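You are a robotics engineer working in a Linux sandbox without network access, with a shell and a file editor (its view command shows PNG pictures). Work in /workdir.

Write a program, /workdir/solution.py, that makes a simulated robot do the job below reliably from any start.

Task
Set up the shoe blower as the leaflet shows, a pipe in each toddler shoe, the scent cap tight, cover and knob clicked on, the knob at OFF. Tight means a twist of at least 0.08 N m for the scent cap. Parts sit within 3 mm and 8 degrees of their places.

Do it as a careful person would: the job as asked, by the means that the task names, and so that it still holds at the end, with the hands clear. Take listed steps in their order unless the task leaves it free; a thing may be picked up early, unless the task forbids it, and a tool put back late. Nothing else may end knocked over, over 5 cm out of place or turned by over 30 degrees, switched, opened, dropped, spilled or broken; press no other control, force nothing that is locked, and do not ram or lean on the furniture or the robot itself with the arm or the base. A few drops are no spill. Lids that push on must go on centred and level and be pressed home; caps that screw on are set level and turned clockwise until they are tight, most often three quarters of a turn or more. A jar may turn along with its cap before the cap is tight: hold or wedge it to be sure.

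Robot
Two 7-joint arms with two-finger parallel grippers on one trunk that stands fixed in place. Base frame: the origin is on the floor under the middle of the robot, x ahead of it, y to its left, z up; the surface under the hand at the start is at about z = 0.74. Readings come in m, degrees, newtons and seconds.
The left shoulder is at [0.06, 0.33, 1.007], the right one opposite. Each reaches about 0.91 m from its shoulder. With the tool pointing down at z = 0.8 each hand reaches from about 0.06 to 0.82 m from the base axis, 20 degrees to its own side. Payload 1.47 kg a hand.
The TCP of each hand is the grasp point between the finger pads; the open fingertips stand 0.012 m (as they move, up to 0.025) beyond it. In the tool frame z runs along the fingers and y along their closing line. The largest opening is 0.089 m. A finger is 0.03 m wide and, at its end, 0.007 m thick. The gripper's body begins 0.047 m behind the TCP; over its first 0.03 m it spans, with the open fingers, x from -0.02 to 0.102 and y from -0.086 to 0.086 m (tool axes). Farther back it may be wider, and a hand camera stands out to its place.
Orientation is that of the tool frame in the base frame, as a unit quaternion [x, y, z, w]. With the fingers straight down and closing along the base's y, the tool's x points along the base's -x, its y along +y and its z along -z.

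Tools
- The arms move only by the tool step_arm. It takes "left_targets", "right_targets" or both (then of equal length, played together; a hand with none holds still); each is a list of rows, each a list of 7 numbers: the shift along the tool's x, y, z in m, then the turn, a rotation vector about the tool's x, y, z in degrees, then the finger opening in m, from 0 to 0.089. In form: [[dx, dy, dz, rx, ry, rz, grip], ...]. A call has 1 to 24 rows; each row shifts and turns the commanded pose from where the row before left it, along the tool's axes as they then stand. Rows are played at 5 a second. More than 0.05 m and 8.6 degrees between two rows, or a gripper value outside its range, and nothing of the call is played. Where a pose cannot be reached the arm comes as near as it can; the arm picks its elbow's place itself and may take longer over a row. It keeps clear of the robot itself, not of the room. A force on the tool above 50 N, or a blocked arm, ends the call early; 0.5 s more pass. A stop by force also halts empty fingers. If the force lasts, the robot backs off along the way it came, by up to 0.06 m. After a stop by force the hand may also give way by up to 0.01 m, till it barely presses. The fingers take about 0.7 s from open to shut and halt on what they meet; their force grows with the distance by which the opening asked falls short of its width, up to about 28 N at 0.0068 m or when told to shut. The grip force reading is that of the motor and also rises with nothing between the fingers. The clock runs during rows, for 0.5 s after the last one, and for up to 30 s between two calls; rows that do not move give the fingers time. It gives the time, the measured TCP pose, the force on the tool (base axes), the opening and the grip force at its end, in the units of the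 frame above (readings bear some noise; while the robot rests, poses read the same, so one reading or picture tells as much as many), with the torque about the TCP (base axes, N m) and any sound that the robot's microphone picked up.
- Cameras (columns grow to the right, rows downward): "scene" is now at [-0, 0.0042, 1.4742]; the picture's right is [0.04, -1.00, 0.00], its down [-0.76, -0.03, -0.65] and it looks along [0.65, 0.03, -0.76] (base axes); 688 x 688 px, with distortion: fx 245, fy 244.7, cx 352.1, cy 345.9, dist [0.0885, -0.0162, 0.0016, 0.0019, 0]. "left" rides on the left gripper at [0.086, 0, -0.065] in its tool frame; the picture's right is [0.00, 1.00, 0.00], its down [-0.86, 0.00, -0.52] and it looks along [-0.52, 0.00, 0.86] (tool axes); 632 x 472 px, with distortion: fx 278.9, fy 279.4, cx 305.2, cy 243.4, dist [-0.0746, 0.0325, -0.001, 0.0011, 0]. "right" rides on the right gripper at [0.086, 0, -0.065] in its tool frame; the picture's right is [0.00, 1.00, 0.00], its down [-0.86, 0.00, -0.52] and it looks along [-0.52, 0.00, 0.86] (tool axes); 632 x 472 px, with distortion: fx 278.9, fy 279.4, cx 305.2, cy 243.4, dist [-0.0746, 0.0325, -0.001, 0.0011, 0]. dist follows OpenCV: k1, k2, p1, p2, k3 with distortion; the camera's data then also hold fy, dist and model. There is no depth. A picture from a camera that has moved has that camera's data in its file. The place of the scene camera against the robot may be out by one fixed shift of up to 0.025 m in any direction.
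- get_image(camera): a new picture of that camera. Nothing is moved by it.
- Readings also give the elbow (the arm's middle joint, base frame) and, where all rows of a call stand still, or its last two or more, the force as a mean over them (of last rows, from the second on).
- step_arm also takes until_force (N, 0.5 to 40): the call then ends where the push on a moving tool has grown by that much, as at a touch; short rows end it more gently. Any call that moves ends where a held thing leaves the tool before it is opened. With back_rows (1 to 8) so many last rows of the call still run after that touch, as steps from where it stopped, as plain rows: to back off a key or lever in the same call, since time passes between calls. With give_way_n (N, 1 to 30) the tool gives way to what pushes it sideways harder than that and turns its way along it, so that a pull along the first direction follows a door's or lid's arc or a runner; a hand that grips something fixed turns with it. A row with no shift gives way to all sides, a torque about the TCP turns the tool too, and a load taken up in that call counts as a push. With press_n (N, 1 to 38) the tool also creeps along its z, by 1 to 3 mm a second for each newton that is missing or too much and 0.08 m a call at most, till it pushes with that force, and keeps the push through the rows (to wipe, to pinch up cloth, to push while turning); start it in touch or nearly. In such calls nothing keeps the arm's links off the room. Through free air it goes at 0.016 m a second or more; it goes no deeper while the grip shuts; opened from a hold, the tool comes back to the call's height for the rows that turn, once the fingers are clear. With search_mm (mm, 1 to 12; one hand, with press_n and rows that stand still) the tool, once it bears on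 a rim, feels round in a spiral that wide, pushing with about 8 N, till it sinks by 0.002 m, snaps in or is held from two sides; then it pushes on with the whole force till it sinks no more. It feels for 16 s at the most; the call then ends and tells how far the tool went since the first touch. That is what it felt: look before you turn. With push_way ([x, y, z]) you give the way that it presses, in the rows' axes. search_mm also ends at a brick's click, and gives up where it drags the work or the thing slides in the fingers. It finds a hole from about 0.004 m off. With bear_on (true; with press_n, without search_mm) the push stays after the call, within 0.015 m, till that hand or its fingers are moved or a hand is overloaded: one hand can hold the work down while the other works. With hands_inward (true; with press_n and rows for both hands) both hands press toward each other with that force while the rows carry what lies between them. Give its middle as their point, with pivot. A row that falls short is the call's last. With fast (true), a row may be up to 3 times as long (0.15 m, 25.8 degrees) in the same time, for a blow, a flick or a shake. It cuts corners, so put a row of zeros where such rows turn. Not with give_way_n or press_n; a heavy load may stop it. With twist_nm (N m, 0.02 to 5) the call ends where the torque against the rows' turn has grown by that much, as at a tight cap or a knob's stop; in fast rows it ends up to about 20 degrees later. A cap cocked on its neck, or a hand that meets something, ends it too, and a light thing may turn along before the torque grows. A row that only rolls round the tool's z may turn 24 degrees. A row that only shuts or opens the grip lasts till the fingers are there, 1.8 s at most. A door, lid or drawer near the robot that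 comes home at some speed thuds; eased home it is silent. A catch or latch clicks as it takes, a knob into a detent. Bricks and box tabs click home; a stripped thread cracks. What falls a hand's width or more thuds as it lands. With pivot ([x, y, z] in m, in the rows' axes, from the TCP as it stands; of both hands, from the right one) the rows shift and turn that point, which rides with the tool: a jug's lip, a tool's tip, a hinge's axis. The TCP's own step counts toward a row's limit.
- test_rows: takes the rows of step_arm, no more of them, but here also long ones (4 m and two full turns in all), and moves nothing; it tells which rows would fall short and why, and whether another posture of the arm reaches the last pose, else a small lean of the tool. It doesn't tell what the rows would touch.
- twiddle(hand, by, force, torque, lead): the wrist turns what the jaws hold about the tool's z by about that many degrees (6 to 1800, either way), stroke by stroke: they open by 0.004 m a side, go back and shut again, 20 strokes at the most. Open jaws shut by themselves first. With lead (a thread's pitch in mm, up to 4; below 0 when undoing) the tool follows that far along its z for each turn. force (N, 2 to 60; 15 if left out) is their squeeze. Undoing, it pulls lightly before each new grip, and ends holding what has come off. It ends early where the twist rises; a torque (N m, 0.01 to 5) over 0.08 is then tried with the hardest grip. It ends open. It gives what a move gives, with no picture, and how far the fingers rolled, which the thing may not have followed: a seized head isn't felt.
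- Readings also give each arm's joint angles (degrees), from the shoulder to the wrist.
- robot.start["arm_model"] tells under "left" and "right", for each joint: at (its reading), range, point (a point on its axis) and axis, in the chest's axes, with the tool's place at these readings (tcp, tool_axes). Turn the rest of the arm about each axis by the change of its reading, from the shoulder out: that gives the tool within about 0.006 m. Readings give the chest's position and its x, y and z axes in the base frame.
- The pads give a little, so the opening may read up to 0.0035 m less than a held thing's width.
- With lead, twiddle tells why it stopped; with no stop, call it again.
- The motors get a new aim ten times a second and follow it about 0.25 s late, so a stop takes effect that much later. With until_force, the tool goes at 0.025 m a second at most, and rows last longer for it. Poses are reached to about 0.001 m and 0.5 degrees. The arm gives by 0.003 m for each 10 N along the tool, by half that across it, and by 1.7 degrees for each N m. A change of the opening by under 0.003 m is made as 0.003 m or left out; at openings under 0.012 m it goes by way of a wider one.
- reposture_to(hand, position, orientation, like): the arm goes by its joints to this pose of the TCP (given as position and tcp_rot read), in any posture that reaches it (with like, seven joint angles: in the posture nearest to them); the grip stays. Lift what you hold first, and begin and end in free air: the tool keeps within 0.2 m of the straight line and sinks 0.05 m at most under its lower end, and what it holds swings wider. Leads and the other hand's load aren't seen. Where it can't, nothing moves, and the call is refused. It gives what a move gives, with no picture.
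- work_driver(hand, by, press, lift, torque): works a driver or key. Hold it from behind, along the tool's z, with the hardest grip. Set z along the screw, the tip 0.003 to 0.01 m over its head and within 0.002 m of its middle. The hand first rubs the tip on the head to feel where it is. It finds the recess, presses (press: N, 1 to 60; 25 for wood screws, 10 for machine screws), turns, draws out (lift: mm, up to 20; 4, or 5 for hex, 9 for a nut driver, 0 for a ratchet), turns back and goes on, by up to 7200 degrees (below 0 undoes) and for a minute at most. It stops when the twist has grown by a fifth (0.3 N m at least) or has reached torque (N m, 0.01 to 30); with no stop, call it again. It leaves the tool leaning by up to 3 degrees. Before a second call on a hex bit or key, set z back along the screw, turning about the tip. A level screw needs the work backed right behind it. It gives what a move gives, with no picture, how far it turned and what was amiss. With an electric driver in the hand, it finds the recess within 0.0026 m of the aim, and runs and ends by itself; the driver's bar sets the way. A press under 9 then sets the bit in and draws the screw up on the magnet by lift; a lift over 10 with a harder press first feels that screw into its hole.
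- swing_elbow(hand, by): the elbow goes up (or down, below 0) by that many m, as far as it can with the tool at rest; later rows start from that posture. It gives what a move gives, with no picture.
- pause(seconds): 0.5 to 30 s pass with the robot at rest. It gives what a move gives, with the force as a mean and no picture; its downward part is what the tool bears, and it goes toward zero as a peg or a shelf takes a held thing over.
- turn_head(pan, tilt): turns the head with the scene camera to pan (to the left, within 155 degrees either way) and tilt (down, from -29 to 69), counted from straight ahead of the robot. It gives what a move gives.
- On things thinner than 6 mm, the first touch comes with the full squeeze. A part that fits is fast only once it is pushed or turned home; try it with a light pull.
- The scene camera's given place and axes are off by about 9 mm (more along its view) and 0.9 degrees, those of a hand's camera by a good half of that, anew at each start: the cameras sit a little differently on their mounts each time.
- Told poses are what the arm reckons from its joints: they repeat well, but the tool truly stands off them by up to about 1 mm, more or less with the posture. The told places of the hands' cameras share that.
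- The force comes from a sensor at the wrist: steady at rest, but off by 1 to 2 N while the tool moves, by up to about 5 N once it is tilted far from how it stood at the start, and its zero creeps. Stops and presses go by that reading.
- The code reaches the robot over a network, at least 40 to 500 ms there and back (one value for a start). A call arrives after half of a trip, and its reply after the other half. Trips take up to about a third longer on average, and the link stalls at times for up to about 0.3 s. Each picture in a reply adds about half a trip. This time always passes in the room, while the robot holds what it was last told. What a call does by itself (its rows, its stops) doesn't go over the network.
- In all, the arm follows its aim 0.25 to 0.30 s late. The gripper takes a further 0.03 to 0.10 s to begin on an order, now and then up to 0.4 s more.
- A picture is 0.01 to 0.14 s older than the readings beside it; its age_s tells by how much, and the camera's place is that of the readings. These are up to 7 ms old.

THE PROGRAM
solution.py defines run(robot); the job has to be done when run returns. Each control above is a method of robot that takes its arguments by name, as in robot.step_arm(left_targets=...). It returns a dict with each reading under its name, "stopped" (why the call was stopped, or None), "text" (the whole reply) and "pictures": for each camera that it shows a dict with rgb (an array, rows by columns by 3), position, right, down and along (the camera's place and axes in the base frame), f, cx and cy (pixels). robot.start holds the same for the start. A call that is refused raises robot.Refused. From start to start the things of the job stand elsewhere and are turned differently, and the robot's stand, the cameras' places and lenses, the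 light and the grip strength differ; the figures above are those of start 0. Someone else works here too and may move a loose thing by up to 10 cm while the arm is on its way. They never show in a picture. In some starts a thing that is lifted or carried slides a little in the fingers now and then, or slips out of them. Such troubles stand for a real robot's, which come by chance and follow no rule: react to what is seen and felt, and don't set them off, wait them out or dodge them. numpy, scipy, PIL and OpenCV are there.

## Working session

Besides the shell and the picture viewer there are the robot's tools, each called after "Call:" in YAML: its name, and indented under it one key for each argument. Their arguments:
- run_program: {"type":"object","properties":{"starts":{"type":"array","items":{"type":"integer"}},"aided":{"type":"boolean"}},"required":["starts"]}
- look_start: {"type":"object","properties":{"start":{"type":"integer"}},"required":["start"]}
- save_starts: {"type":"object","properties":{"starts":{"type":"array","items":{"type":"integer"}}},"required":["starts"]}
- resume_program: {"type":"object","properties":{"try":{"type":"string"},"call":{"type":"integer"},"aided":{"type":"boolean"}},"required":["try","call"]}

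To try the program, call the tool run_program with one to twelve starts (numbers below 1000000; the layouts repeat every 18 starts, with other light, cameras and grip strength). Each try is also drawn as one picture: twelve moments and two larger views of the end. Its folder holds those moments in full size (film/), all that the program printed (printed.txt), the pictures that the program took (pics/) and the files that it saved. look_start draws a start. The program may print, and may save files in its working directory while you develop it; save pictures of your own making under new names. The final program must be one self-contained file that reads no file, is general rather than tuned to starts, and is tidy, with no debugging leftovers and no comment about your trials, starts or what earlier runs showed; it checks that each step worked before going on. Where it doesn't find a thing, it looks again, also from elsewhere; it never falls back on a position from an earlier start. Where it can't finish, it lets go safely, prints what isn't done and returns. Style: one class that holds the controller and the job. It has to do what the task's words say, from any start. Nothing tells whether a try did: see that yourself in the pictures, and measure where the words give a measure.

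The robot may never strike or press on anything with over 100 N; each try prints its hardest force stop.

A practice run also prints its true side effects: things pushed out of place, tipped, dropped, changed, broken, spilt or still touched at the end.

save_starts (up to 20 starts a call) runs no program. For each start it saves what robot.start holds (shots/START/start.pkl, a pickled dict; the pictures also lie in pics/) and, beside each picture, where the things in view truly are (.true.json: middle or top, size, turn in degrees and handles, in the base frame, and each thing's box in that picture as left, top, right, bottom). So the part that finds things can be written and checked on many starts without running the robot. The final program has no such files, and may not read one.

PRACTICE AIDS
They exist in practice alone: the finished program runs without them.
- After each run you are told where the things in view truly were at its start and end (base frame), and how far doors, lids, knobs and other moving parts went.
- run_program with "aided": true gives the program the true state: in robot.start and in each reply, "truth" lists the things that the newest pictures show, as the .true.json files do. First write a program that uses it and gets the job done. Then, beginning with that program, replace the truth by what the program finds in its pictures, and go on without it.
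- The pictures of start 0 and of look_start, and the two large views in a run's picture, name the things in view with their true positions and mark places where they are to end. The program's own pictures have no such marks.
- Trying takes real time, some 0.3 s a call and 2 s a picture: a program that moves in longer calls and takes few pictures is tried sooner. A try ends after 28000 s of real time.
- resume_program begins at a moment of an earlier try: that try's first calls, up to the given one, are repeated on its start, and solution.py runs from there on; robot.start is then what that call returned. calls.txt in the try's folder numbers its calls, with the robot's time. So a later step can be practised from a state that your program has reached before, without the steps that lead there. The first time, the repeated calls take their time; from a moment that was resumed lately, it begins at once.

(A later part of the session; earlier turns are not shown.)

```bash
cd /workdir/dev; cat p0_head.py p1_kin.py p2_mesh.py
```

```text
"""Sets up the shoe blower from its leaflet with two arms and their hand cameras."""
from itertools import product
from types import SimpleNamespace as Record

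import cv2
import numpy as np
from scipy.optimize import linear_sum_assignment
from scipy.spatial import cKDTree
from scipy.spatial.transform import Rotation

MM = 0.001
HANDS = ("left", "right")
UP = np.array([0.0, 0.0, 1.0])
OPEN = 0.089


# ---------------------------------------------------------------- poses (4 x 4 matrices)

def spin(axis, degrees):
    """Turn about x, y or z (axis 0, 1 or 2); an array of angles gives an array of poses."""
    angle = np.radians(degrees)
    i, j = (axis + 1) % 3, (axis + 2) % 3
    pose = np.tile(np.eye(4), np.shape(angle) + (1, 1))
    pose[..., i, i] = pose[..., j, j] = np.cos(angle)
    pose[..., j, i] = np.sin(angle)
    pose[..., i, j] = -np.sin(angle)
    return pose


def shift(*offset):
    offset = np.asarray(offset[0] if len(offset) == 1 else offset, float)
    pose = np.tile(np.eye(4), offset.shape[:-1] + (1, 1))
    pose[..., :3, 3] = offset
    return pose


def pose_of(position, rotation):
    pose = shift(position)
    pose[..., :3, :3] = rotation
    return pose


def inverse(pose):
    back = np.swapaxes(pose[..., :3, :3], -1, -2)
    return pose_of(-(back @ pose[..., :3, 3:])[..., 0], back)


def apply(pose, points):
    return points @ np.swapaxes(pose[..., :3, :3], -1, -2) + pose[..., None, :3, 3]


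def twist(change):
    """The pose of a small change: three shifts and a rotation vector."""
    return pose_of(change[:3], Rotation.from_rotvec(change[3:]).as_matrix())


def unit(vectors):
    return vectors / np.maximum(np.linalg.norm(vectors, axis=-1, keepdims=True), 1e-12)


def wrap(degrees):
    return (degrees + 180.0) % 360.0 - 180.0


def gap(a, b):
    """Distance and angle in degrees between two poses."""
    cosine = (np.sum(a[..., :3, :3] * b[..., :3, :3], axis=(-1, -2)) - 1) / 2
    return np.linalg.norm(a[..., :3, 3] - b[..., :3, 3], axis=-1), np.degrees(np.arccos(np.clip(cosine, -1, 1)))


def blend(a, b, share):
    turn = Rotation.from_matrix(a[:3, :3].T @ b[:3, :3]).as_rotvec()
    return pose_of(a[:3, 3] + share * (b[:3, 3] - a[:3, 3]), a[:3, :3] @ Rotation.from_rotvec(share * turn).as_matrix())


def tilt_of(pose):
    return np.degrees(np.arccos(np.clip(pose[..., 2, 2], -1, 1)))


def yaw_of(pose):
    return np.degrees(np.arctan2(pose[..., 1, 0], pose[..., 0, 0]))


def hand_at(position, heading=0.0, pitch=0.0):
    """Tool pose with the fingers down, leaning by pitch toward heading, the camera behind them."""
    return shift(position) @ spin(2, heading) @ spin(1, 180.0 - np.asarray(pitch))


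# ---------------------------------------------------------------- the arms

SHOULDER = {"left": np.array([0.06, 0.33, 1.007]), "right": np.array([0.06, -0.33, 1.007])}
SIDE = {"left": 1.0, "right": -1.0}
UPPER_ARM = np.array([0.0525, 0.0, 0.293])
FOREARM = np.array([-0.0775, 0.0, 0.3425])
WRIST = np.array([-0.076, 0.0, 0.2468])
LOWEST = np.array([-175.0, -116.0, -175.0, -3.0, -175.0, -95.0, -175.0])
HIGHEST = np.array([175.0, 118.0, 175.0, 181.0, 175.0, 178.0, 175.0])


def forward(hand, joints):
    """Tool pose and the chain of link ends (shoulder, elbow, wrist, flange) at these joint angles."""
    q = np.moveaxis(np.asarray(joints, float), -1, 0)
    roll = -SIDE[hand] * q
    elbow = shift(SHOULDER[hand]) @ spin(2, roll[0]) @ spin(1, q[1]) @ spin(2, roll[2]) @ shift(UPPER_ARM) @ spin(1, q[3])
    wrist = elbow @ shift(FOREARM) @ spin(2, roll[4]) @ spin(1, q[5])
    tool = wrist @ shift(WRIST) @ spin(2, roll[6] + 180.0)
    chain = [np.broadcast_to(shift(SHOULDER[hand]), tool.shape), elbow, elbow @ shift(FOREARM[0], 0, 0.06), wrist,
             tool @ shift(0, 0, -WRIST[2]), tool @ shift(0, 0, -0.13)]
    return tool, np.stack([link[..., :3, 3] for link in chain], -2)


def postures(hand, tools, step=4.0):
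    """All postures that reach the tool poses, sampled along the last joint, each with its strain."""
    last = np.arange(-172.0, 172.1, step)
    frame = np.asarray(tools)[..., None, None, :, :] @ spin(2, -180.0 - last)[:, None]
    axes = frame[..., :3, :3]
    wrist = frame[..., :3, 3] - axes @ WRIST - SHOULDER[hand]
    upper, fore = np.linalg.norm(UPPER_ARM), np.linalg.norm(FOREARM)
    straight = np.arctan2(UPPER_ARM[0], UPPER_ARM[2]) - np.arctan2(FOREARM[0], FOREARM[2])
    with np.errstate(invalid="ignore"):
        q4 = straight + np.arccos((np.sum(wrist ** 2, -1) - upper ** 2 - fore ** 2) / (2 * upper * fore))
        across = UPPER_ARM[0] * np.cos(q4) - UPPER_ARM[2] * np.sin(q4) + FOREARM[0]
        along = UPPER_ARM[0] * np.sin(q4) + UPPER_ARM[2] * np.cos(q4) + FOREARM[2]
        a, b, c = np.moveaxis((wrist[..., None, :] @ axes)[..., 0, :], -1, 0)
        q6 = np.array([1.0, -1.0]) * np.arccos(along / np.hypot(a, c)) - np.arctan2(a, c)
        q5 = np.arctan2(0.0, across) - np.arctan2(b, a * np.cos(q6) + c * np.sin(q6))
        q4, q5, q6 = np.degrees(np.broadcast_arrays(q4, q5, q6))
        arm = frame @ spin(1, -q6) @ spin(2, -q5) @ spin(1, -q4)
        q1 = np.degrees(np.arctan2(arm[..., 1, 2], arm[..., 0, 2]))
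        q3 = np.degrees(np.arctan2(arm[..., 2, 1], -arm[..., 2, 0]))
        q = np.stack(np.broadcast_arrays(q1, tilt_of(arm), q3, q4, wrap(q5), wrap(q6), last[:, None]), -1)
        q[..., ::2] *= -SIDE[hand]
        elbow = arm[..., :3, :3] @ UPPER_ARM
        outward = SIDE[hand] * np.sum(unit(np.cross(UP, wrist)) * arm[..., :3, 2], -1)
        margin = np.minimum(q - LOWEST, HIGHEST - q).min(-1)
        strain = (4 * (outward - 0.2) ** 2 + (q[..., 4] / 90) ** 2 + np.maximum(0, 1 - margin / 25) ** 2 * 2
                  + np.maximum(0, (60 - q4) / 20) ** 2 + np.maximum(0, (25 - q[..., 5]) / 30) ** 2
                  + np.maximum(0, 1 - q[..., 1] / 12) ** 2)
        usable = (margin > 4) & (q4 > 36) & (elbow[..., 2] > 0.02) & (outward > -0.45) & (np.abs(q[..., 4]) < 110)
    shape = q.shape[:-3] + (-1,)
    return q.reshape(shape + (7,)), np.where(usable, strain, np.inf).reshape(shape)


# ---------------------------------------------------------------- shapes (given in mm, kept in m)

PAINTS = ("any", "cream", "black", "grey", "orange", "lime", "green", "red", "blue", "pink", "sky", "mat", "tray", "card")
ANY, CREAM, BLACK, GREY, ORANGE, LIME, GREEN, RED, BLUE, PINK, SKY, MAT, TRAY, CARD = range(len(PAINTS))


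def spread_along(starts, ends, spacing):
    """Evenly spaced points on many segments, with the segment that each belongs to."""
    counts = np.ceil(np.linalg.norm(ends - starts, axis=1) / spacing - 1e-6).astype(int)
    owner = np.repeat(np.arange(len(counts)), counts)
    share = (np.arange(len(owner)) - np.repeat(np.cumsum(counts) - counts, counts) + 0.5) / counts[owner]
    return starts[owner] + share[:, None] * (ends - starts)[owner], owner


def loft(rings, paints, spacing=3 * MM):
    """A surface through closed rings: triangles, samples of its edges and samples of its skin."""
    rings = np.asarray(rings, float) * MM
    ahead = np.roll(rings, -1, 1)
    a, b, c, d = rings[:-1], ahead[:-1], ahead[1:], rings[1:]
    normals = unit(np.cross(c - a, d - b) * 1e6)
    paints = np.asarray(paints)
    paints = np.broadcast_to(paints[:, None] if paints.ndim == 1 else paints, a.shape[:2])
    padded, painted = np.concatenate([normals[:1], normals, normals[-1:]]), np.pad(paints, ((1, 1), (0, 0)))
    border = np.zeros(rings.shape[:2], bool)
    border[[0, -1]] = True

    def both(around, lengthwise):
        return np.concatenate([x.reshape((-1,) + x.shape[2:]) for x in (around, lengthwise)])

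    starts, ends = both(rings, d), both(ahead, a)
    sides = np.stack([both(padded[1:], normals), both(padded[:-1], np.roll(normals, 1, 1))], 1)
    coats = np.stack([both(painted[1:], paints), both(painted[:-1], np.roll(paints, 1, 1))], 1)
    sharp = (np.sum(sides[:, 0] * sides[:, 1], 1) < 0.75) | (coats[:, 0] != coats[:, 1]) | both(border, np.zeros(paints.shape, bool))
    points, edge = spread_along(starts, ends, spacing)
    length = np.linalg.norm(ends - starts, axis=1)[edge] / np.bincount(edge)[edge]

    triangles = np.concatenate([np.stack(t, 2).reshape(-1, 3, 3) for t in ((a, b, c), (a, c, d))])
    area = np.linalg.norm(np.cross(triangles[:, 1] - triangles[:, 0], triangles[:, 2] - triangles[:, 0]), axis=1) / 2
    count = int(np.ceil(area.sum() / spacing ** 2))
    face = np.searchsorted(np.cumsum(area), (np.arange(count) + 0.5) / count * area.sum())
    u, v = np.sqrt((np.arange(count) * 0.7548777 + 0.5) % 1), (np.arange(count) * 0.5698403 + 0.5) % 1
    skin = np.einsum("kn,nkj->nj", [1 - u, u * (1 - v), u * v], triangles[face])
    quad = face % paints.size
    return Record(triangles=triangles[area > 1e-10], points=points, tangents=unit(ends - starts)[edge], sides=sides[edge],
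                  coats=coats[edge], sharp=sharp[edge], length=length,
                  skin=skin, normals=normals.reshape(-1, 3)[quad], paints=paints.ravel()[quad])


def joined(*meshes):
    return Record(**{key: np.concatenate([vars(mesh)[key] for mesh in meshes]) for key in vars(meshes[0])})


def circle(radius, z=0.0, at=(0.0, 0.0), corners=28):
    angle = np.arange(corners) * 2 * np.pi / corners
    return np.column_stack([at[0] + radius * np.cos(angle), at[1] + radius * np.sin(angle), np.full(corners, z)])


def oblong(half_x, half_y, z, at=(0.0, 0.0)):
    return [[at[0] + i * half_x, at[1] + j * half_y, z] for i, j in ((1, -1), (1, 1), (-1, 1), (-1, -1))]


def lathe(profile, paints, at=(0.0, 0.0)):
    return loft([circle(radius, z, at) for radius, z in profile], paints)


def casing(profile, paints, at=(0.0, 0.0), spacing=3 * MM):
    return loft([oblong(half_x, half_y, z, at) for half_x, half_y, z in profile], paints, spacing)


def block(low, high, paint=ANY, spacing=3 * MM):
    (x, y, _), at = np.abs(np.subtract(high, low)) / 2, np.add(high, low) / 2
    return casing([(0, 0, low[2]), (x, y, low[2]), (x, y, high[2]), (0, 0, high[2])], paint, at, spacing)


def stroke(corners, z, width, paint):
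    """A printed closed line."""
    corners = np.asarray(corners, float)
    normal = unit(np.roll(corners, -1, 0) - corners) @ [[0, -1], [1, 0]]
    before = np.roll(normal, 1, 0)
    mitre = (normal + before) / (1 + np.sum(normal * before, 1))[:, None] * width / 2
    return loft([np.column_stack([corners + side * mitre, np.full(len(corners), z)]) for side in (1, -1)], paint)
```

```bash
cd /workdir/dev; cat p3_vision.py x.py e4.py dv.py
```

```text
# ---------------------------------------------------------------- pictures

def make_view(picture):
    """An undistorted picture with the told place of its camera."""
    lens = np.array([[picture["f"], 0, picture["cx"]], [0, picture.get("fy", picture["f"]), picture["cy"]], [0, 0, 1.0]])
    height, width = picture["rgb"].shape[:2]
    u, v = cv2.initUndistortRectifyMap(lens, np.array(picture.get("dist", np.zeros(5)), float), None, lens,
                                       (width, height), cv2.CV_32FC1)
    rgb = cv2.remap(np.asarray(picture["rgb"], np.float32), u, v, cv2.INTER_CUBIC, borderMode=cv2.BORDER_REPLICATE)
    axes = Rotation.from_matrix(np.column_stack([picture["right"], picture["down"], picture["along"]])).as_matrix()
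    told = pose_of(picture["position"], axes)
    valid = (u > 2) & (u < width - 3) & (v > 2) & (v < height - 3)
    valid[:3] = valid[-3:] = valid[:, :3] = valid[:, -3:] = False
    return Record(rgb=cv2.GaussianBlur(np.clip(rgb, 0, 255), (0, 0), 0.7), valid=valid, told=told, pose=told,
                  focal=lens[[0, 1], [0, 1]], centre=lens[:2, 2])


def project(view, points):
    local = (points - view.pose[:3, 3]) @ view.pose[:3, :3]
    return local[..., :2] / np.maximum(local[..., 2:], 1e-3) * view.focal + view.centre, local[..., 2]


def lookup(image, pixels):
    """Nearest values of an image; pixels outside it take the border's."""
    column = np.clip(np.rint(pixels[..., 0]), 0, image.shape[1] - 1).astype(np.intp)
    return image[np.clip(np.rint(pixels[..., 1]), 0, image.shape[0] - 1).astype(np.intp), column]


def hidden(view, points, triangles, margin=0.8 * MM):
    """Which points lie behind any of the triangles."""
    pixels, depth = project(view, points)
    corners, far = project(view, triangles)
    low, high = corners.min(1), corners.max(1)
    edge1, edge2 = corners[:, 1] - corners[:, 0], corners[:, 2] - corners[:, 0]
    area = edge1[:, 0] * edge2[:, 1] - edge1[:, 1] * edge2[:, 0]
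    near = np.flatnonzero((far.min(1) > 5 * MM) & (area < -1e-6) & (high > pixels.min(0, initial=1e9)).all(1)
                          & (low < pixels.max(0, initial=-1e9)).all(1))
    u, v = pixels[:, :1], pixels[:, 1:]
    i, j = np.nonzero((u >= low[near, 0]) & (u <= high[near, 0]) & (v >= low[near, 1]) & (v <= high[near, 1]))
    j = near[j]
    offset = pixels[i] - corners[j, 0]
    s = (offset[:, 0] * edge2[j, 1] - offset[:, 1] * edge2[j, 0]) / area[j]
    t = (offset[:, 1] * edge1[j, 0] - offset[:, 0] * edge1[j, 1]) / area[j]
    nearness = (1 - s - t) / far[j, 0] + s / far[j, 1] + t / far[j, 2]
    covered = (s >= 0) & (t >= 0) & (s + t <= 1) & (nearness * (depth[i] - margin) > 1)
    return np.bincount(i[covered], minlength=len(points)) > 0


def outline(view, mesh, pose, screens=()):
    """The visible edge samples of a mesh: pixels, directions across them and the paints on both sides."""
    eye = apply(inverse(pose), view.pose[None, :3, 3])
    facing = np.einsum("nsj,nj->ns", mesh.sides, eye - mesh.points) > 0
    index = np.flatnonzero((facing[:, 0] != facing[:, 1]) | (facing[:, 0] & mesh.sharp))
    points = apply(pose, mesh.points[index])
    pixels, depth = project(view, points)
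    keep = lookup(view.valid, pixels) & (depth > 0.03)
    keep[keep] = ~hidden(view, points[keep], np.concatenate([apply(pose, mesh.triangles), *screens]))
    index, points, pixels = index[keep], points[keep], pixels[keep]
    along = (project(view, points + 1e-4 * mesh.tangents[index] @ pose[:3, :3].T)[0] - pixels) / 1e-4
    return Record(local=mesh.points[index], points=points, pixels=pixels, across=unit(along) @ [[0, -1], [1, 0]],
                  coats=np.where(facing[index], mesh.coats[index], ANY),
                  weight=np.minimum(np.linalg.norm(along, axis=1) * mesh.length[index], 6.0))


def colour_steps(view, line, reach):
    """The strongest steps in colour across each edge sample: their offsets in pixels and their credit."""
    offsets = np.arange(-reach - 3, reach + 3.1)
    grid = line.pixels[:, None] + offsets[:, None] * line.across[:, None]
    sideways = (line.across @ [[0, -1], [1, 0]])[:, None]
    strip = sum(cv2.remap(view.rgb, (grid + k * sideways).astype(np.float32), None, cv2.INTER_LINEAR,
                          borderMode=cv2.BORDER_REPLICATE) for k in (-1.3, 0, 1.3)) / 3
    slope = np.linalg.norm(strip[:, 2:] - strip[:, :-2], axis=2) / 2
    before, middle, after = slope[:, 1:-3], slope[:, 2:-2], slope[:, 3:-1]
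    place = offsets[3:-3] + np.clip((before - after) / np.minimum(before + after - 2 * middle, -1e-6) / 2, -0.5, 0.5)
    credit = (middle >= before) * (middle > after) * middle ** 2 / (middle ** 2 + 3.5 ** 2)
    if hasattr(view, "likeness"):
        likeness = paint_likeness(strip / view.white)
        rows = np.arange(len(strip))
        credit *= ((0.15 + 0.85 * likeness[rows, 5:-1, line.coats[:, 0]]) * (0.15 + 0.85 * likeness[rows, 1:-5, line.coats[:, 1]]))
    best = np.argsort(-credit, axis=1)[:, :4]
    return np.take_along_axis(place, best, 1), np.take_along_axis(credit, best, 1)


def pull(places, credit, moved, blur):
    """Where the steps near each sample draw it to, and how firmly."""
    share = credit * np.exp(-0.5 * ((places - moved[:, None]) / blur) ** 2)
    total = share.sum(1)
    return (share * places).sum(1) / (total + 1e-9), total / (total + 0.25)


def motion_across(view, line, pivot):
    """Pixels that the samples move across their edges for a shift and a turn about the pivot."""
    local = (line.points - view.pose[:3, 3]) @ view.pose[:3, :3]
    lateral = line.across * view.focal / local[:, 2:]
    push = np.column_stack([lateral, -np.sum(lateral * local[:, :2], 1) / local[:, 2]]) @ view.pose[:3, :3].T
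    return np.column_stack([push, np.cross(line.points - pivot, push)])


def fit(mesh, pose, sights, slack, blurs=(4.0, 2.0, 1.0)):
    """Moves a mesh until its edges lie on the pictures' edges.

    sights are (view, screens) pairs; slack is the doubt in the first pose, along and about its own axes.
    """
    first, middle = pose, mesh.skin.mean(0, keepdims=True)
    stiffness = np.diag(1 / np.square(slack))
    for blur in blurs:
        pivot = apply(pose, middle)[0]
        axes = np.kron(np.eye(2), pose[:3, :3])
        lines = [(view, outline(view, mesh, pose, screens)) for view, screens in sights]
        lines = [(view, line) for view, line in lines if len(line.weight)]
        if not lines:
            break
        motion = np.concatenate([motion_across(view, line, pivot) for view, line in lines]) @ axes
        weight = np.concatenate([line.weight for _, line in lines]) / (6 * blur ** 2)
        places, credit = map(np.concatenate, zip(*[colour_steps(view, line, int(2.5 * blur) + 1) for view, line in lines]))
        drift = np.r_[(pivot - apply(first, middle)[0]) @ pose[:3, :3], Rotation.from_matrix(first[:3, :3].T @ pose[:3, :3]).as_rotvec()]
        change = np.zeros(6)
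        for narrowing in (1.0, 1.0, 0.8, 0.8, 0.6, 0.6):
            aim, firm = pull(places, credit, motion @ change, blur * narrowing)
            weighted = motion.T * (weight * firm)
            change = np.linalg.solve(weighted @ motion + stiffness, weighted @ aim - stiffness @ drift)
        pose = pose @ shift(middle[0]) @ twist(change) @ shift(-middle[0])
    return pose

import os, sys, pickle, time
np.set_printoptions(precision=4, suppress=True, linewidth=170)
CAM = np.array([0.086, 0, -0.0645]); ALONG = np.array([-0.5165, 0, 0.8563])
class X:
    def __init__(s, robot):
        s.r = robot; s.last = robot.start; s.n = 0
        s.grip = {h: min(0.089, s.last[h + '_gripper_width'] + 0.0001) for h in HANDS}
    def pose(s, h):
        return pose_of(s.last[h + '_position'], Rotation.from_quat(s.last[h + '_tcp_rot']).as_matrix())
    def rep(s, h, T, what):
        d = (s.pose(h)[:3, 3] - T[:3, 3]) * 1000
        extra = {k: v for k, v in s.last.items() if not (k.startswith(('left_', 'right_', 'chest', 'head')) or k in ('text', 'pictures', 'truth', 'time_s') or 'allow a turn' in k) and v}
        print(what, h, 't%.1f' % s.last['time_s'], T[:3, 3].round(4), 'err', d.round(1), round(gap(s.pose(h), T)[1], 1), 'F', s.last[h + '_wrist_force'], 'w', s.last[h + '_gripper_width'], 'j', np.round(s.last[h + '_joint angles']).astype(int), extra or '')
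    def rows(s, h, T, step=0.045, turn=8.0):
        T0 = s.pose(h); d, a = gap(T0, T); n = max(1, int(np.ceil(max(d / step, a / turn)))); out = []
        for i in range(n):
            D = inverse(blend(T0, T, i / n)) @ blend(T0, T, (i + 1) / n)
            out.append([*map(float, D[:3, 3]), *map(float, Rotation.from_matrix(D[:3, :3]).as_rotvec(degrees=True)), float(s.grip[h])])
        return out
    def go(s, h, T, g=None, step=0.045, turn=8.0, **kw):
        if g is not None: s.grip[h] = g
        rows = s.rows(h, T, step, turn)
        while rows:
            s.last = s.r.step_arm(**{h + '_targets': rows[:24]}, **kw); rows = rows[24:]
            if s.last['stopped']: break
        s.rep(h, T, 'go'); return s.last
    def still(s, h, n=1, g=None, **kw):
        if g is not None: s.grip[h] = g
        T = s.pose(h)
        s.last = s.r.step_arm(**{h + '_targets': [[0, 0, 0, 0, 0, 0, s.grip[h]]] * n}, **kw); s.rep(h, T, 'still'); return s.last
    def jump(s, h, T):
        q, c = postures(h, T, 2.0); i = np.argmin(c)
        if not np.isfinite(c[i]): print('UNREACHABLE', h, T[:3, 3]); return False
        t = time.time()
        try: s.last = s.r.reposture_to(hand=h, position=[float(v) for v in T[:3, 3]], orientation=[float(v) for v in Rotation.from_matrix(T[:3, :3]).as_quat()], like=[float(v) for v in q[i]])
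        except s.r.Refused as e: print('REFUSED', e, q[i].round()); return False
        s.rep(h, T, 'jump %.1fs %s' % (time.time() - t, q[i].round().astype(int))); return True
    def shot(s, cam, name=None):
        s.last = s.r.pause(seconds=0.5)
        r = s.r.get_image(camera=cam)
        pic = dict(r['pictures'][cam]); pic['truth'] = r.get('truth')
        for k in ('left_position', 'left_tcp_rot', 'right_position', 'right_tcp_rot', 'left_gripper_width', 'right_gripper_width'): pic[k] = s.last[k]
        if name is None: name = f'{cam[0].upper()}{s.n:02d}'; s.n += 1
        pickle.dump(pic, open(f'{name}.pkl', 'wb')); cv2.imwrite(f'{name}.png', pic['rgb'][:, :, ::-1]); print('  shot', name)
        return pic
    def look(s, h, target, dist, yaw=0, elev=59):
        T = hand_at([0, 0, 0], yaw, 59 - elev); T[:3, 3] = np.array(target) - T[:3, :3] @ (dist * ALONG + CAM)
        if s.jump(h, T): return s.shot(h)
def cam_at(x, y, h, heading, pitch=0):
    T = hand_at([0, 0, 0], heading, pitch); T[:3, 3] = np.array([x, y, 0.74 + h]) - T[:3, :3] @ CAM; return T
def run(robot):
    sys.stdout = open('log.txt', 'w', buffering=1)
    x = X(robot)
    t = [k for k in robot.start['truth'] if k['name'] == 'riser tube' and k['yaw'] == -90]
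    ox = t[0]['centre'][0] + 0.059
    f = [k for k in robot.start['truth'] if k['name'] == 'air pipe' and k['yaw'] == -90]
    oy = [y for y in (0.068, 0.118, 0.168) if all(min(abs(k['centre'][1] - (y - 0.273 - 0.058 * i)) for i in range(4)) < 0.002 for k in f)][0]
    print('origin', ox, oy)
    x.jump('left', hand_at([0.42, 0.36, 1.02], 35))
    for a in [(-0.33, -0.34, 0.32, -20), (-0.12, -0.17, 0.28, -85), (-0.06, -0.56, 0.29, 80), (-0.21, -0.16, 0.25, 55, 12)]:
        if x.jump('right', cam_at(ox + a[0], oy + a[1], *a[2:])): x.shot('right')
    x.jump('right', hand_at([0.42, -0.36, 1.02], 45))
    for a in [(-0.21, 0.02, 0.25, 0, 12), (-0.31, 0.22, 0.32, 35), (-0.06, 0.17, 0.29, 85), (-0.10, 0.44, 0.32, -65)]:
        if x.jump('left', cam_at(ox + a[0], oy + a[1], *a[2:])): x.shot('left')
    x.jump('left', hand_at([0.40, 0.42, 1.02], -45))
    x.shot('scene')
import pickle, glob, os, time, sys
exec(''.join(open('/workdir/dev/'+f).read() for f in ['p0_head.py','p1_kin.py','p2_mesh.py','p3_vision.py']))
np.set_printoptions(precision=2, suppress=True, linewidth=170)
from PIL import Image, ImageDraw
def views(d,h,cal=True):
    fs=sorted(glob.glob(f'/workdir/runs/{d}/{h}[0-9]*.pkl')); out=[]
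    c=np.load(f'/workdir/runs/{d}/cal_{h}.npy') if cal else np.zeros(6+6*len(fs))
    for k,f in enumerate(fs):
        p=pickle.load(open(f,'rb')); v=make_view(p); v.pose=v.told@twist(c[:6]+c[6+6*k:12+6*k]); v.name=f[-7:-4]; v.mount=c[:6]
        v.hand='left' if h=='L' else 'right'; v.opening=p[v.hand+'_gripper_width']; v.tool=v.told@inverse(CAMERA); out.append(v)
    return out
CAMERA=pose_of([0.086,0,-0.0645],np.array([[0,-0.8563,-0.5165],[1,0,0],[0,-0.5165,0.8563]]))
def overlay(v,items,zoom=None,size=380,pad=12,gain=1.0,screens=()):
    lines=[outline(v,m,T,screens) for m,T in items]; px=np.concatenate([l.pixels for l in lines])
    if len(px)==0: return Image.new('RGB',(size,size))
    lo=px.min(0)-pad; hi=px.max(0)+pad; c=(lo+hi)/2; z=zoom or size/max(hi-lo); o=c-size/2/z
    im=cv2.warpAffine(v.rgb,np.array([[z,0,-o[0]*z],[0,z,-o[1]*z]]),(size,size),flags=cv2.INTER_CUBIC)
    im=(255*(np.clip(im,0,255)/255)**(1/gain)).astype(np.uint8)
    for p in (px-o)*z: cv2.circle(im,(int(round(p[0]*16)),int(round(p[1]*16))),12,(255,0,255),-1,cv2.LINE_AA,4)
    im=Image.fromarray(im[::-1,::-1]); ImageDraw.Draw(im).text((2,2),getattr(v,'name',''),fill=(255,255,0)); return im
def row(ims,out='/workdir/v/a.png',cols=4):
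    rows=[ims[i:i+cols] for i in range(0,len(ims),cols)]
    W=Image.new('RGB',(max(sum(i.width for i in r) for r in rows),sum(max(i.height for i in r) for r in rows))); y=0
    for r in rows:
        x=0
        for i in r: W.paste(i,(x,y)); x+=i.width
        y+=max(i.height for i in r)
    W.save(out)
def shapefit(build,p0,items,free=None,blurs=(3,2,1.2,1,1),sd=3.0):
    """build(p)->mesh in world (pose included in p). items: list of (view,screens). Gauss-Newton on nearest samples."""
    p=np.array(p0,float); free=list(range(len(p))) if free is None else free
    for blur in blurs:
        m,T=build(p); L=[(v,outline(v,m,T,s)) for v,s in items]; L=[(v,l) for v,l in L if len(l.weight)]
        tree=cKDTree(m.points); J=[]
        idx=[tree.query(l.local)[1] for v,l in L]
        for k in free:
            for e in (1e-3,-1e-3,1e-5,-1e-5):
                q=p.copy(); q[k]+=e; m2,T2=build(q)
                if len(m2.points)==len(m.points): break
            J.append(np.concatenate([np.sum((project(v,apply(T2,m2.points[i]))[0]-l.pixels)*l.across,1)/e for (v,l),i in zip(L,idx)]))
        J=np.array(J).T; w=np.concatenate([l.weight for v,l in L])/(6*blur**2)
        pl,cr=map(np.concatenate,zip(*[colour_steps(v,l,int(2.5*blur)+1) for v,l in L]))
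        ch=np.zeros(len(free)); S=np.eye(len(free))/sd**2
        for n in (1,1,.8,.8,.6,.6):
            aim,firm=pull(pl,cr,J@ch,blur*n); W=J.T*(w*firm); ch=np.linalg.solve(W@J+S,W@aim-S@(p-p0)[free])
        p[free]+=ch
    print('  firm %.2f rms %.2f'%(np.average(firm,weights=w),np.sqrt(np.average((aim-J@ch)**2,weights=w*firm))),p)
    return p
def fingers(w,grow=0.0):
    h=w*500; e=25.3-55+np.sqrt(55**2-(h-8.5)**2); out=[]
    for s in (1,-1):
        for x,y0,y1,z0,z1 in ((15,0,6.5,0,42),(10,6.5,13,12,42),(15,-2,20,36,56),(15,0,52,48,75)):
            out.append(block((-x-grow,s*(h+y0-grow),e-z1-grow),(x+grow,s*(h+y1+grow),e-z0+grow),BLACK))
    return joined(*out)
def scr(v): return [apply(v.tool,fingers(v.opening,1.5).triangles)]
```

View /workdir/start0/pics/000_scene.png

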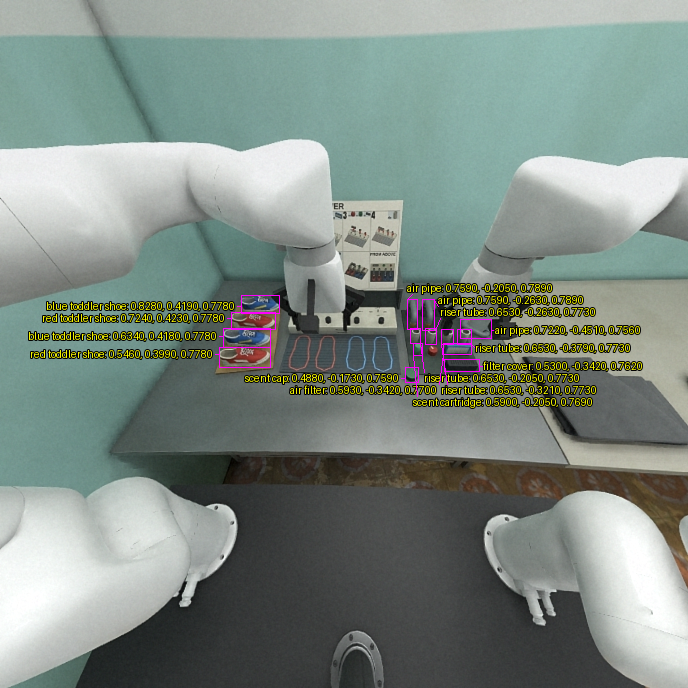

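```bash
cd /workdir; cat dev/mont.py; ls runs/007_start18 runs/004_start3 shots/3 shots/3/pics; python3 dev/mont.py scale=0.75 cols=4 runs/007_start21/R0[0-3].png runs/007_start21/L0[4-7].png; cat shots/3/pics/000_scene.true.json | head -c 2500
```

```text
import sys
from PIL import Image, ImageDraw
def mont(files, out='/workdir/v/a.png', cols=3, rot=True, scale=1.0):
    ims=[Image.open(f).convert('RGB') for f in files]
    ims=[(im.rotate(180) if rot else im) for im in ims]
    ims=[im.resize((int(im.width*scale),int(im.height*scale)),Image.LANCZOS) for im in ims]
    w=max(i.width for i in ims); h=max(i.height for i in ims)
    W=Image.new('RGB',(w*min(cols,len(ims)),h*((len(ims)+cols-1)//cols)))
    for i,im in enumerate(ims):
        ImageDraw.Draw(im).text((3,3),files[i].split('/')[-1],fill=(255,255,0))
        W.paste(im,((i%cols)*w,(i//cols)*h))
    W.save(out)
if __name__=='__main__':
    a=sys.argv[1:]; kw={}
    while '=' in a[0]:
        k,v=a.pop(0).split('='); kw[k]=v if k=='out' else eval(v)
    mont(a,**kw)
runs/004_start3:
L00.pkl
L00.png
L01.pkl
L01.png
L02.pkl
L02.png
L03.pkl
L03.png
L04.pkl
L04.png
L05.pkl
L05.png
L06.pkl
L06.png
L07.pkl
L07.png
L08.pkl
L08.png
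L09.pkl
L09.png
L10.pkl
L10.png
L11.pkl
L11.png
L12.pkl
L12.png
L13.pkl
L13.png
L14.pkl
L14.png
L15.pkl
L15.png
L16.pkl
L16.png
L17.pkl
L17.png
L18.pkl
L18.png
L19.pkl
L19.png
R00.pkl
R00.png
R01.pkl
R01.png
R02.pkl
R02.png
R03.pkl
R03.png
R04.pkl
R04.png
R05.pkl
R05.png
R06.pkl
R06.png
R07.pkl
R07.png
R08.pkl
R08.png
R09.pkl
R09.png
R10.pkl
R10.png
R11.pkl
R11.png
R12.pkl
R12.png
R13.pkl
R13.png
R14.pkl
R14.png
R15.pkl
R15.png
R16.pkl
R16.png
R17.pkl
R17.png
R18.pkl
R18.png
R19.pkl
R19.png
cal_L.npy
cal_R.npy
calls.txt
film
film.png
pics
printed.txt
solution.py

runs/007_start18:
L04.pkl
L04.png
L05.pkl
L05.png
L06.pkl
L06.png
L07.pkl
L07.png
R00.pkl
R00.png
R01.pkl
R01.png
R02.pkl
R02.png
R03.pkl
R03.png
S08.pkl
S08.png
calls.txt
film
film.png
log.txt
pics
printed.txt
solution.py

shots/3:
pics
start.pkl

shots/3/pics:
000_left.json
000_left.png
000_left.true.json
000_right.json
000_right.png
000_right.true.json
000_scene.json
000_scene.png
000_scene.true.json
{"time_s": 0.0, "things": [{"name": "riser tube", "centre": [0.603, -0.105, 0.773], "size": [0.03, 0.03, 0.05], "yaw": -90.0, "tilt": 0, "foot_top_z": [0.748, 0.798], "box": [429, 319, 442, 336]}, {"name": "air pipe", "centre": [0.709, -0.105, 0.789], "size": [0.028, 0.11, 0.082], "yaw": -90.0, "tilt": 0, "foot_top_z": [0.748, 0.829], "box": [433, 287, 445, 320]}, {"name": "riser tube", "centre": [0.603, -0.163, 0.773], "size": [0.03, 0.03, 0.05], "yaw": -90.0, "tilt": 0, "foot_top_z": [0.748, 0.798], "box": [446, 323, 461, 339]}, {"name": "air pipe", "centre": [0.709, -0.163, 0.789], "size": [0.028, 0.11, 0.082], "yaw": -90.0, "tilt": 0, "foot_top_z": [0.748, 0.829], "box": [450, 289, 462, 324]}, {"name": "riser tube", "centre": [0.603, -0.221, 0.773], "size": [0.03, 0.03, 0.05], "yaw": -90.0, "tilt": 0, "foot_top_z":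 [0.748, 0.798], "box": [465, 326, 480, 343]}, {"name": "air pipe", "centre": [0.709, -0.221, 0.789], "size": [0.028, 0.11, 0.082], "yaw": -90.0, "tilt": 0, "foot_top_z": [0.748, 0.829], "box": [468, 293, 482, 327]}, {"name": "riser tube", "centre": [0.603, -0.279, 0.773], "size": [0.03, 0.03, 0.05], "yaw": -90.0, "tilt": 0, "foot_top_z": [0.748, 0.798], "box": [483, 330, 500, 347]}, {"name": "air pipe", "centre": [0.709, -0.279, 0.789], "size": [0.028, 0.11, 0.082], "yaw": -90.0, "tilt": 0, "foot_top_z": [0.748, 0.829], "box": [485, 303, 501, 330]}, {"name": "air filter", "centre": [0.543, -0.242, 0.77], "size": [0.08, 0.014, 0.045], "yaw": -90.0, "tilt": 0, "foot_top_z": [0.748, 0.793], "box": [463, 343, 496, 358]}, {"name": "scent cartridge", "centre": [0.521, -0.055, 0.756], "size": [0.024, 0.024, 0.042], "yaw": 5.0, "tilt": 80, "foot_top_z": [0.736, 0.775], "box": [409, 341, 424, 352]}, {"name": "red toddler shoe", "centre": [0.457, 0.513, 0.778], "size": [0.156, 0.058, 0.06], "yaw": -36.0, "tilt": 7, "foot_top_z": [0.738, 0.817], "box": [222, 312, 270, 341]}, {"name": "red toddler shoe", "centre": [0.686, 0.527, 0.778], "size": [0.156, 0.058, 0.06], "yaw": -86.0, "tilt": 0, "foot_top_z": [0.748, 0.808], "box": [251, 269, 292, 291]}, {"name": "blue toddler shoe", "centre": [0.595, 0.525, 0.778], "size": [0.156, 0.058, 0.06], "yaw": -87.0, "tilt": 0, "foot_top_z": [0.748, 0.808], "box": [240, 284, 284, 307]}, {"name": "blue toddler shoe", "centre": [0.823, 0.587, 0.777], "size": [0.156, 0.058, 0.06], "yaw": -55.0, "tilt": 11, "foot_top_z": [0.735, 0.819], "box": [252, 246, 291, 266]}, {"name": "filter cover", "centre": [0.423, -0.232, 0.7
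```

View /workdir/v/a.png

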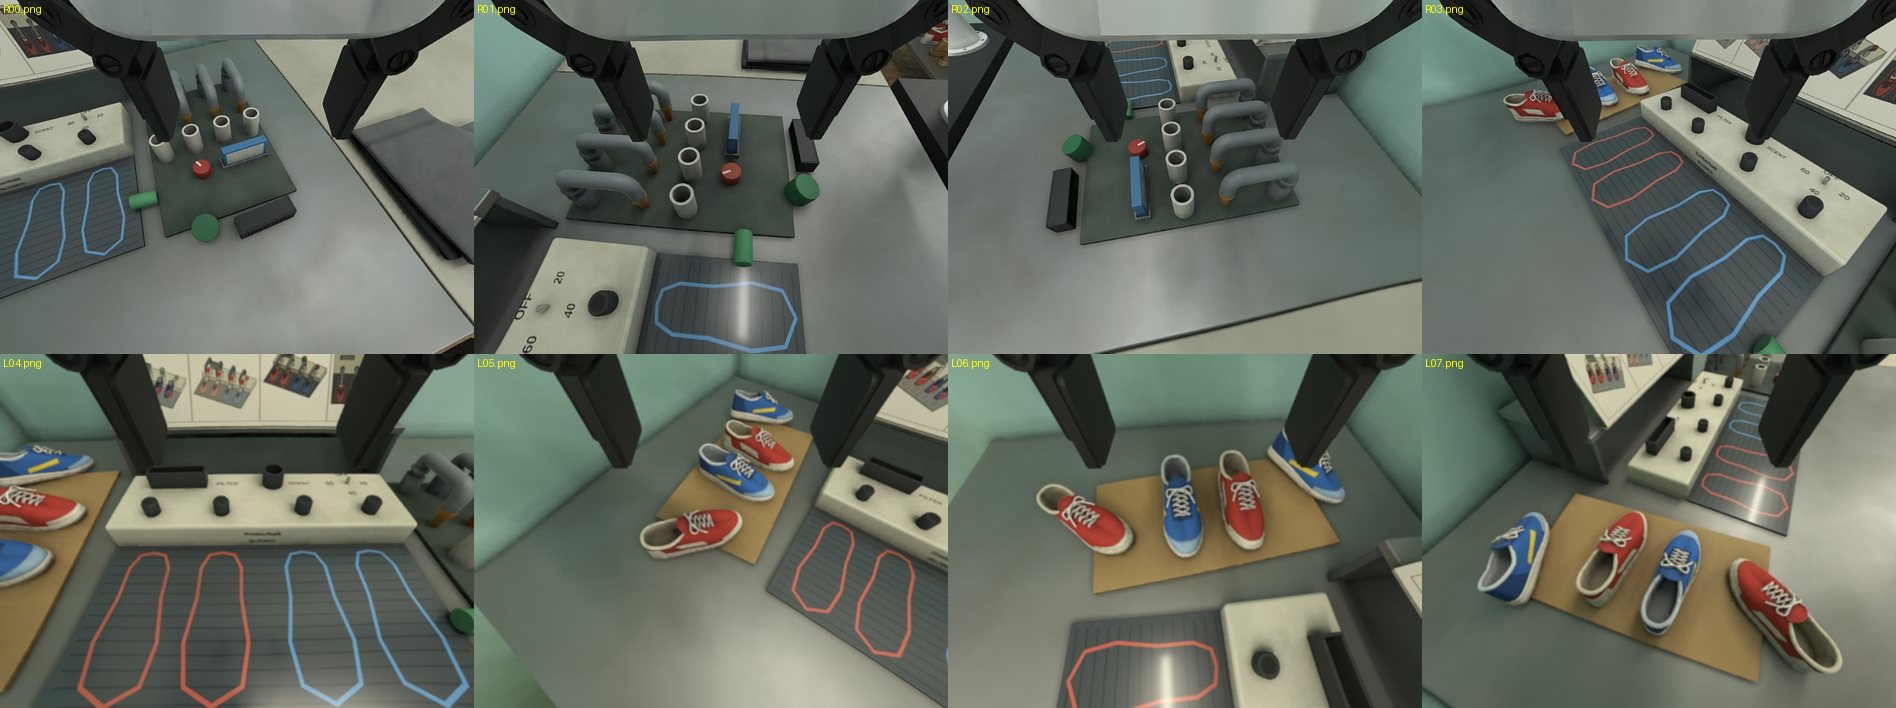

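```bash
cd /workdir; python3 dev/mont.py scale=0.5 cols=6 runs/004_start3/L*.png; cp v/a.png v/b.png;  python3 dev/mont.py scale=0.5 cols=6 runs/004_start3/R*.png
```

```text
(no output)
```

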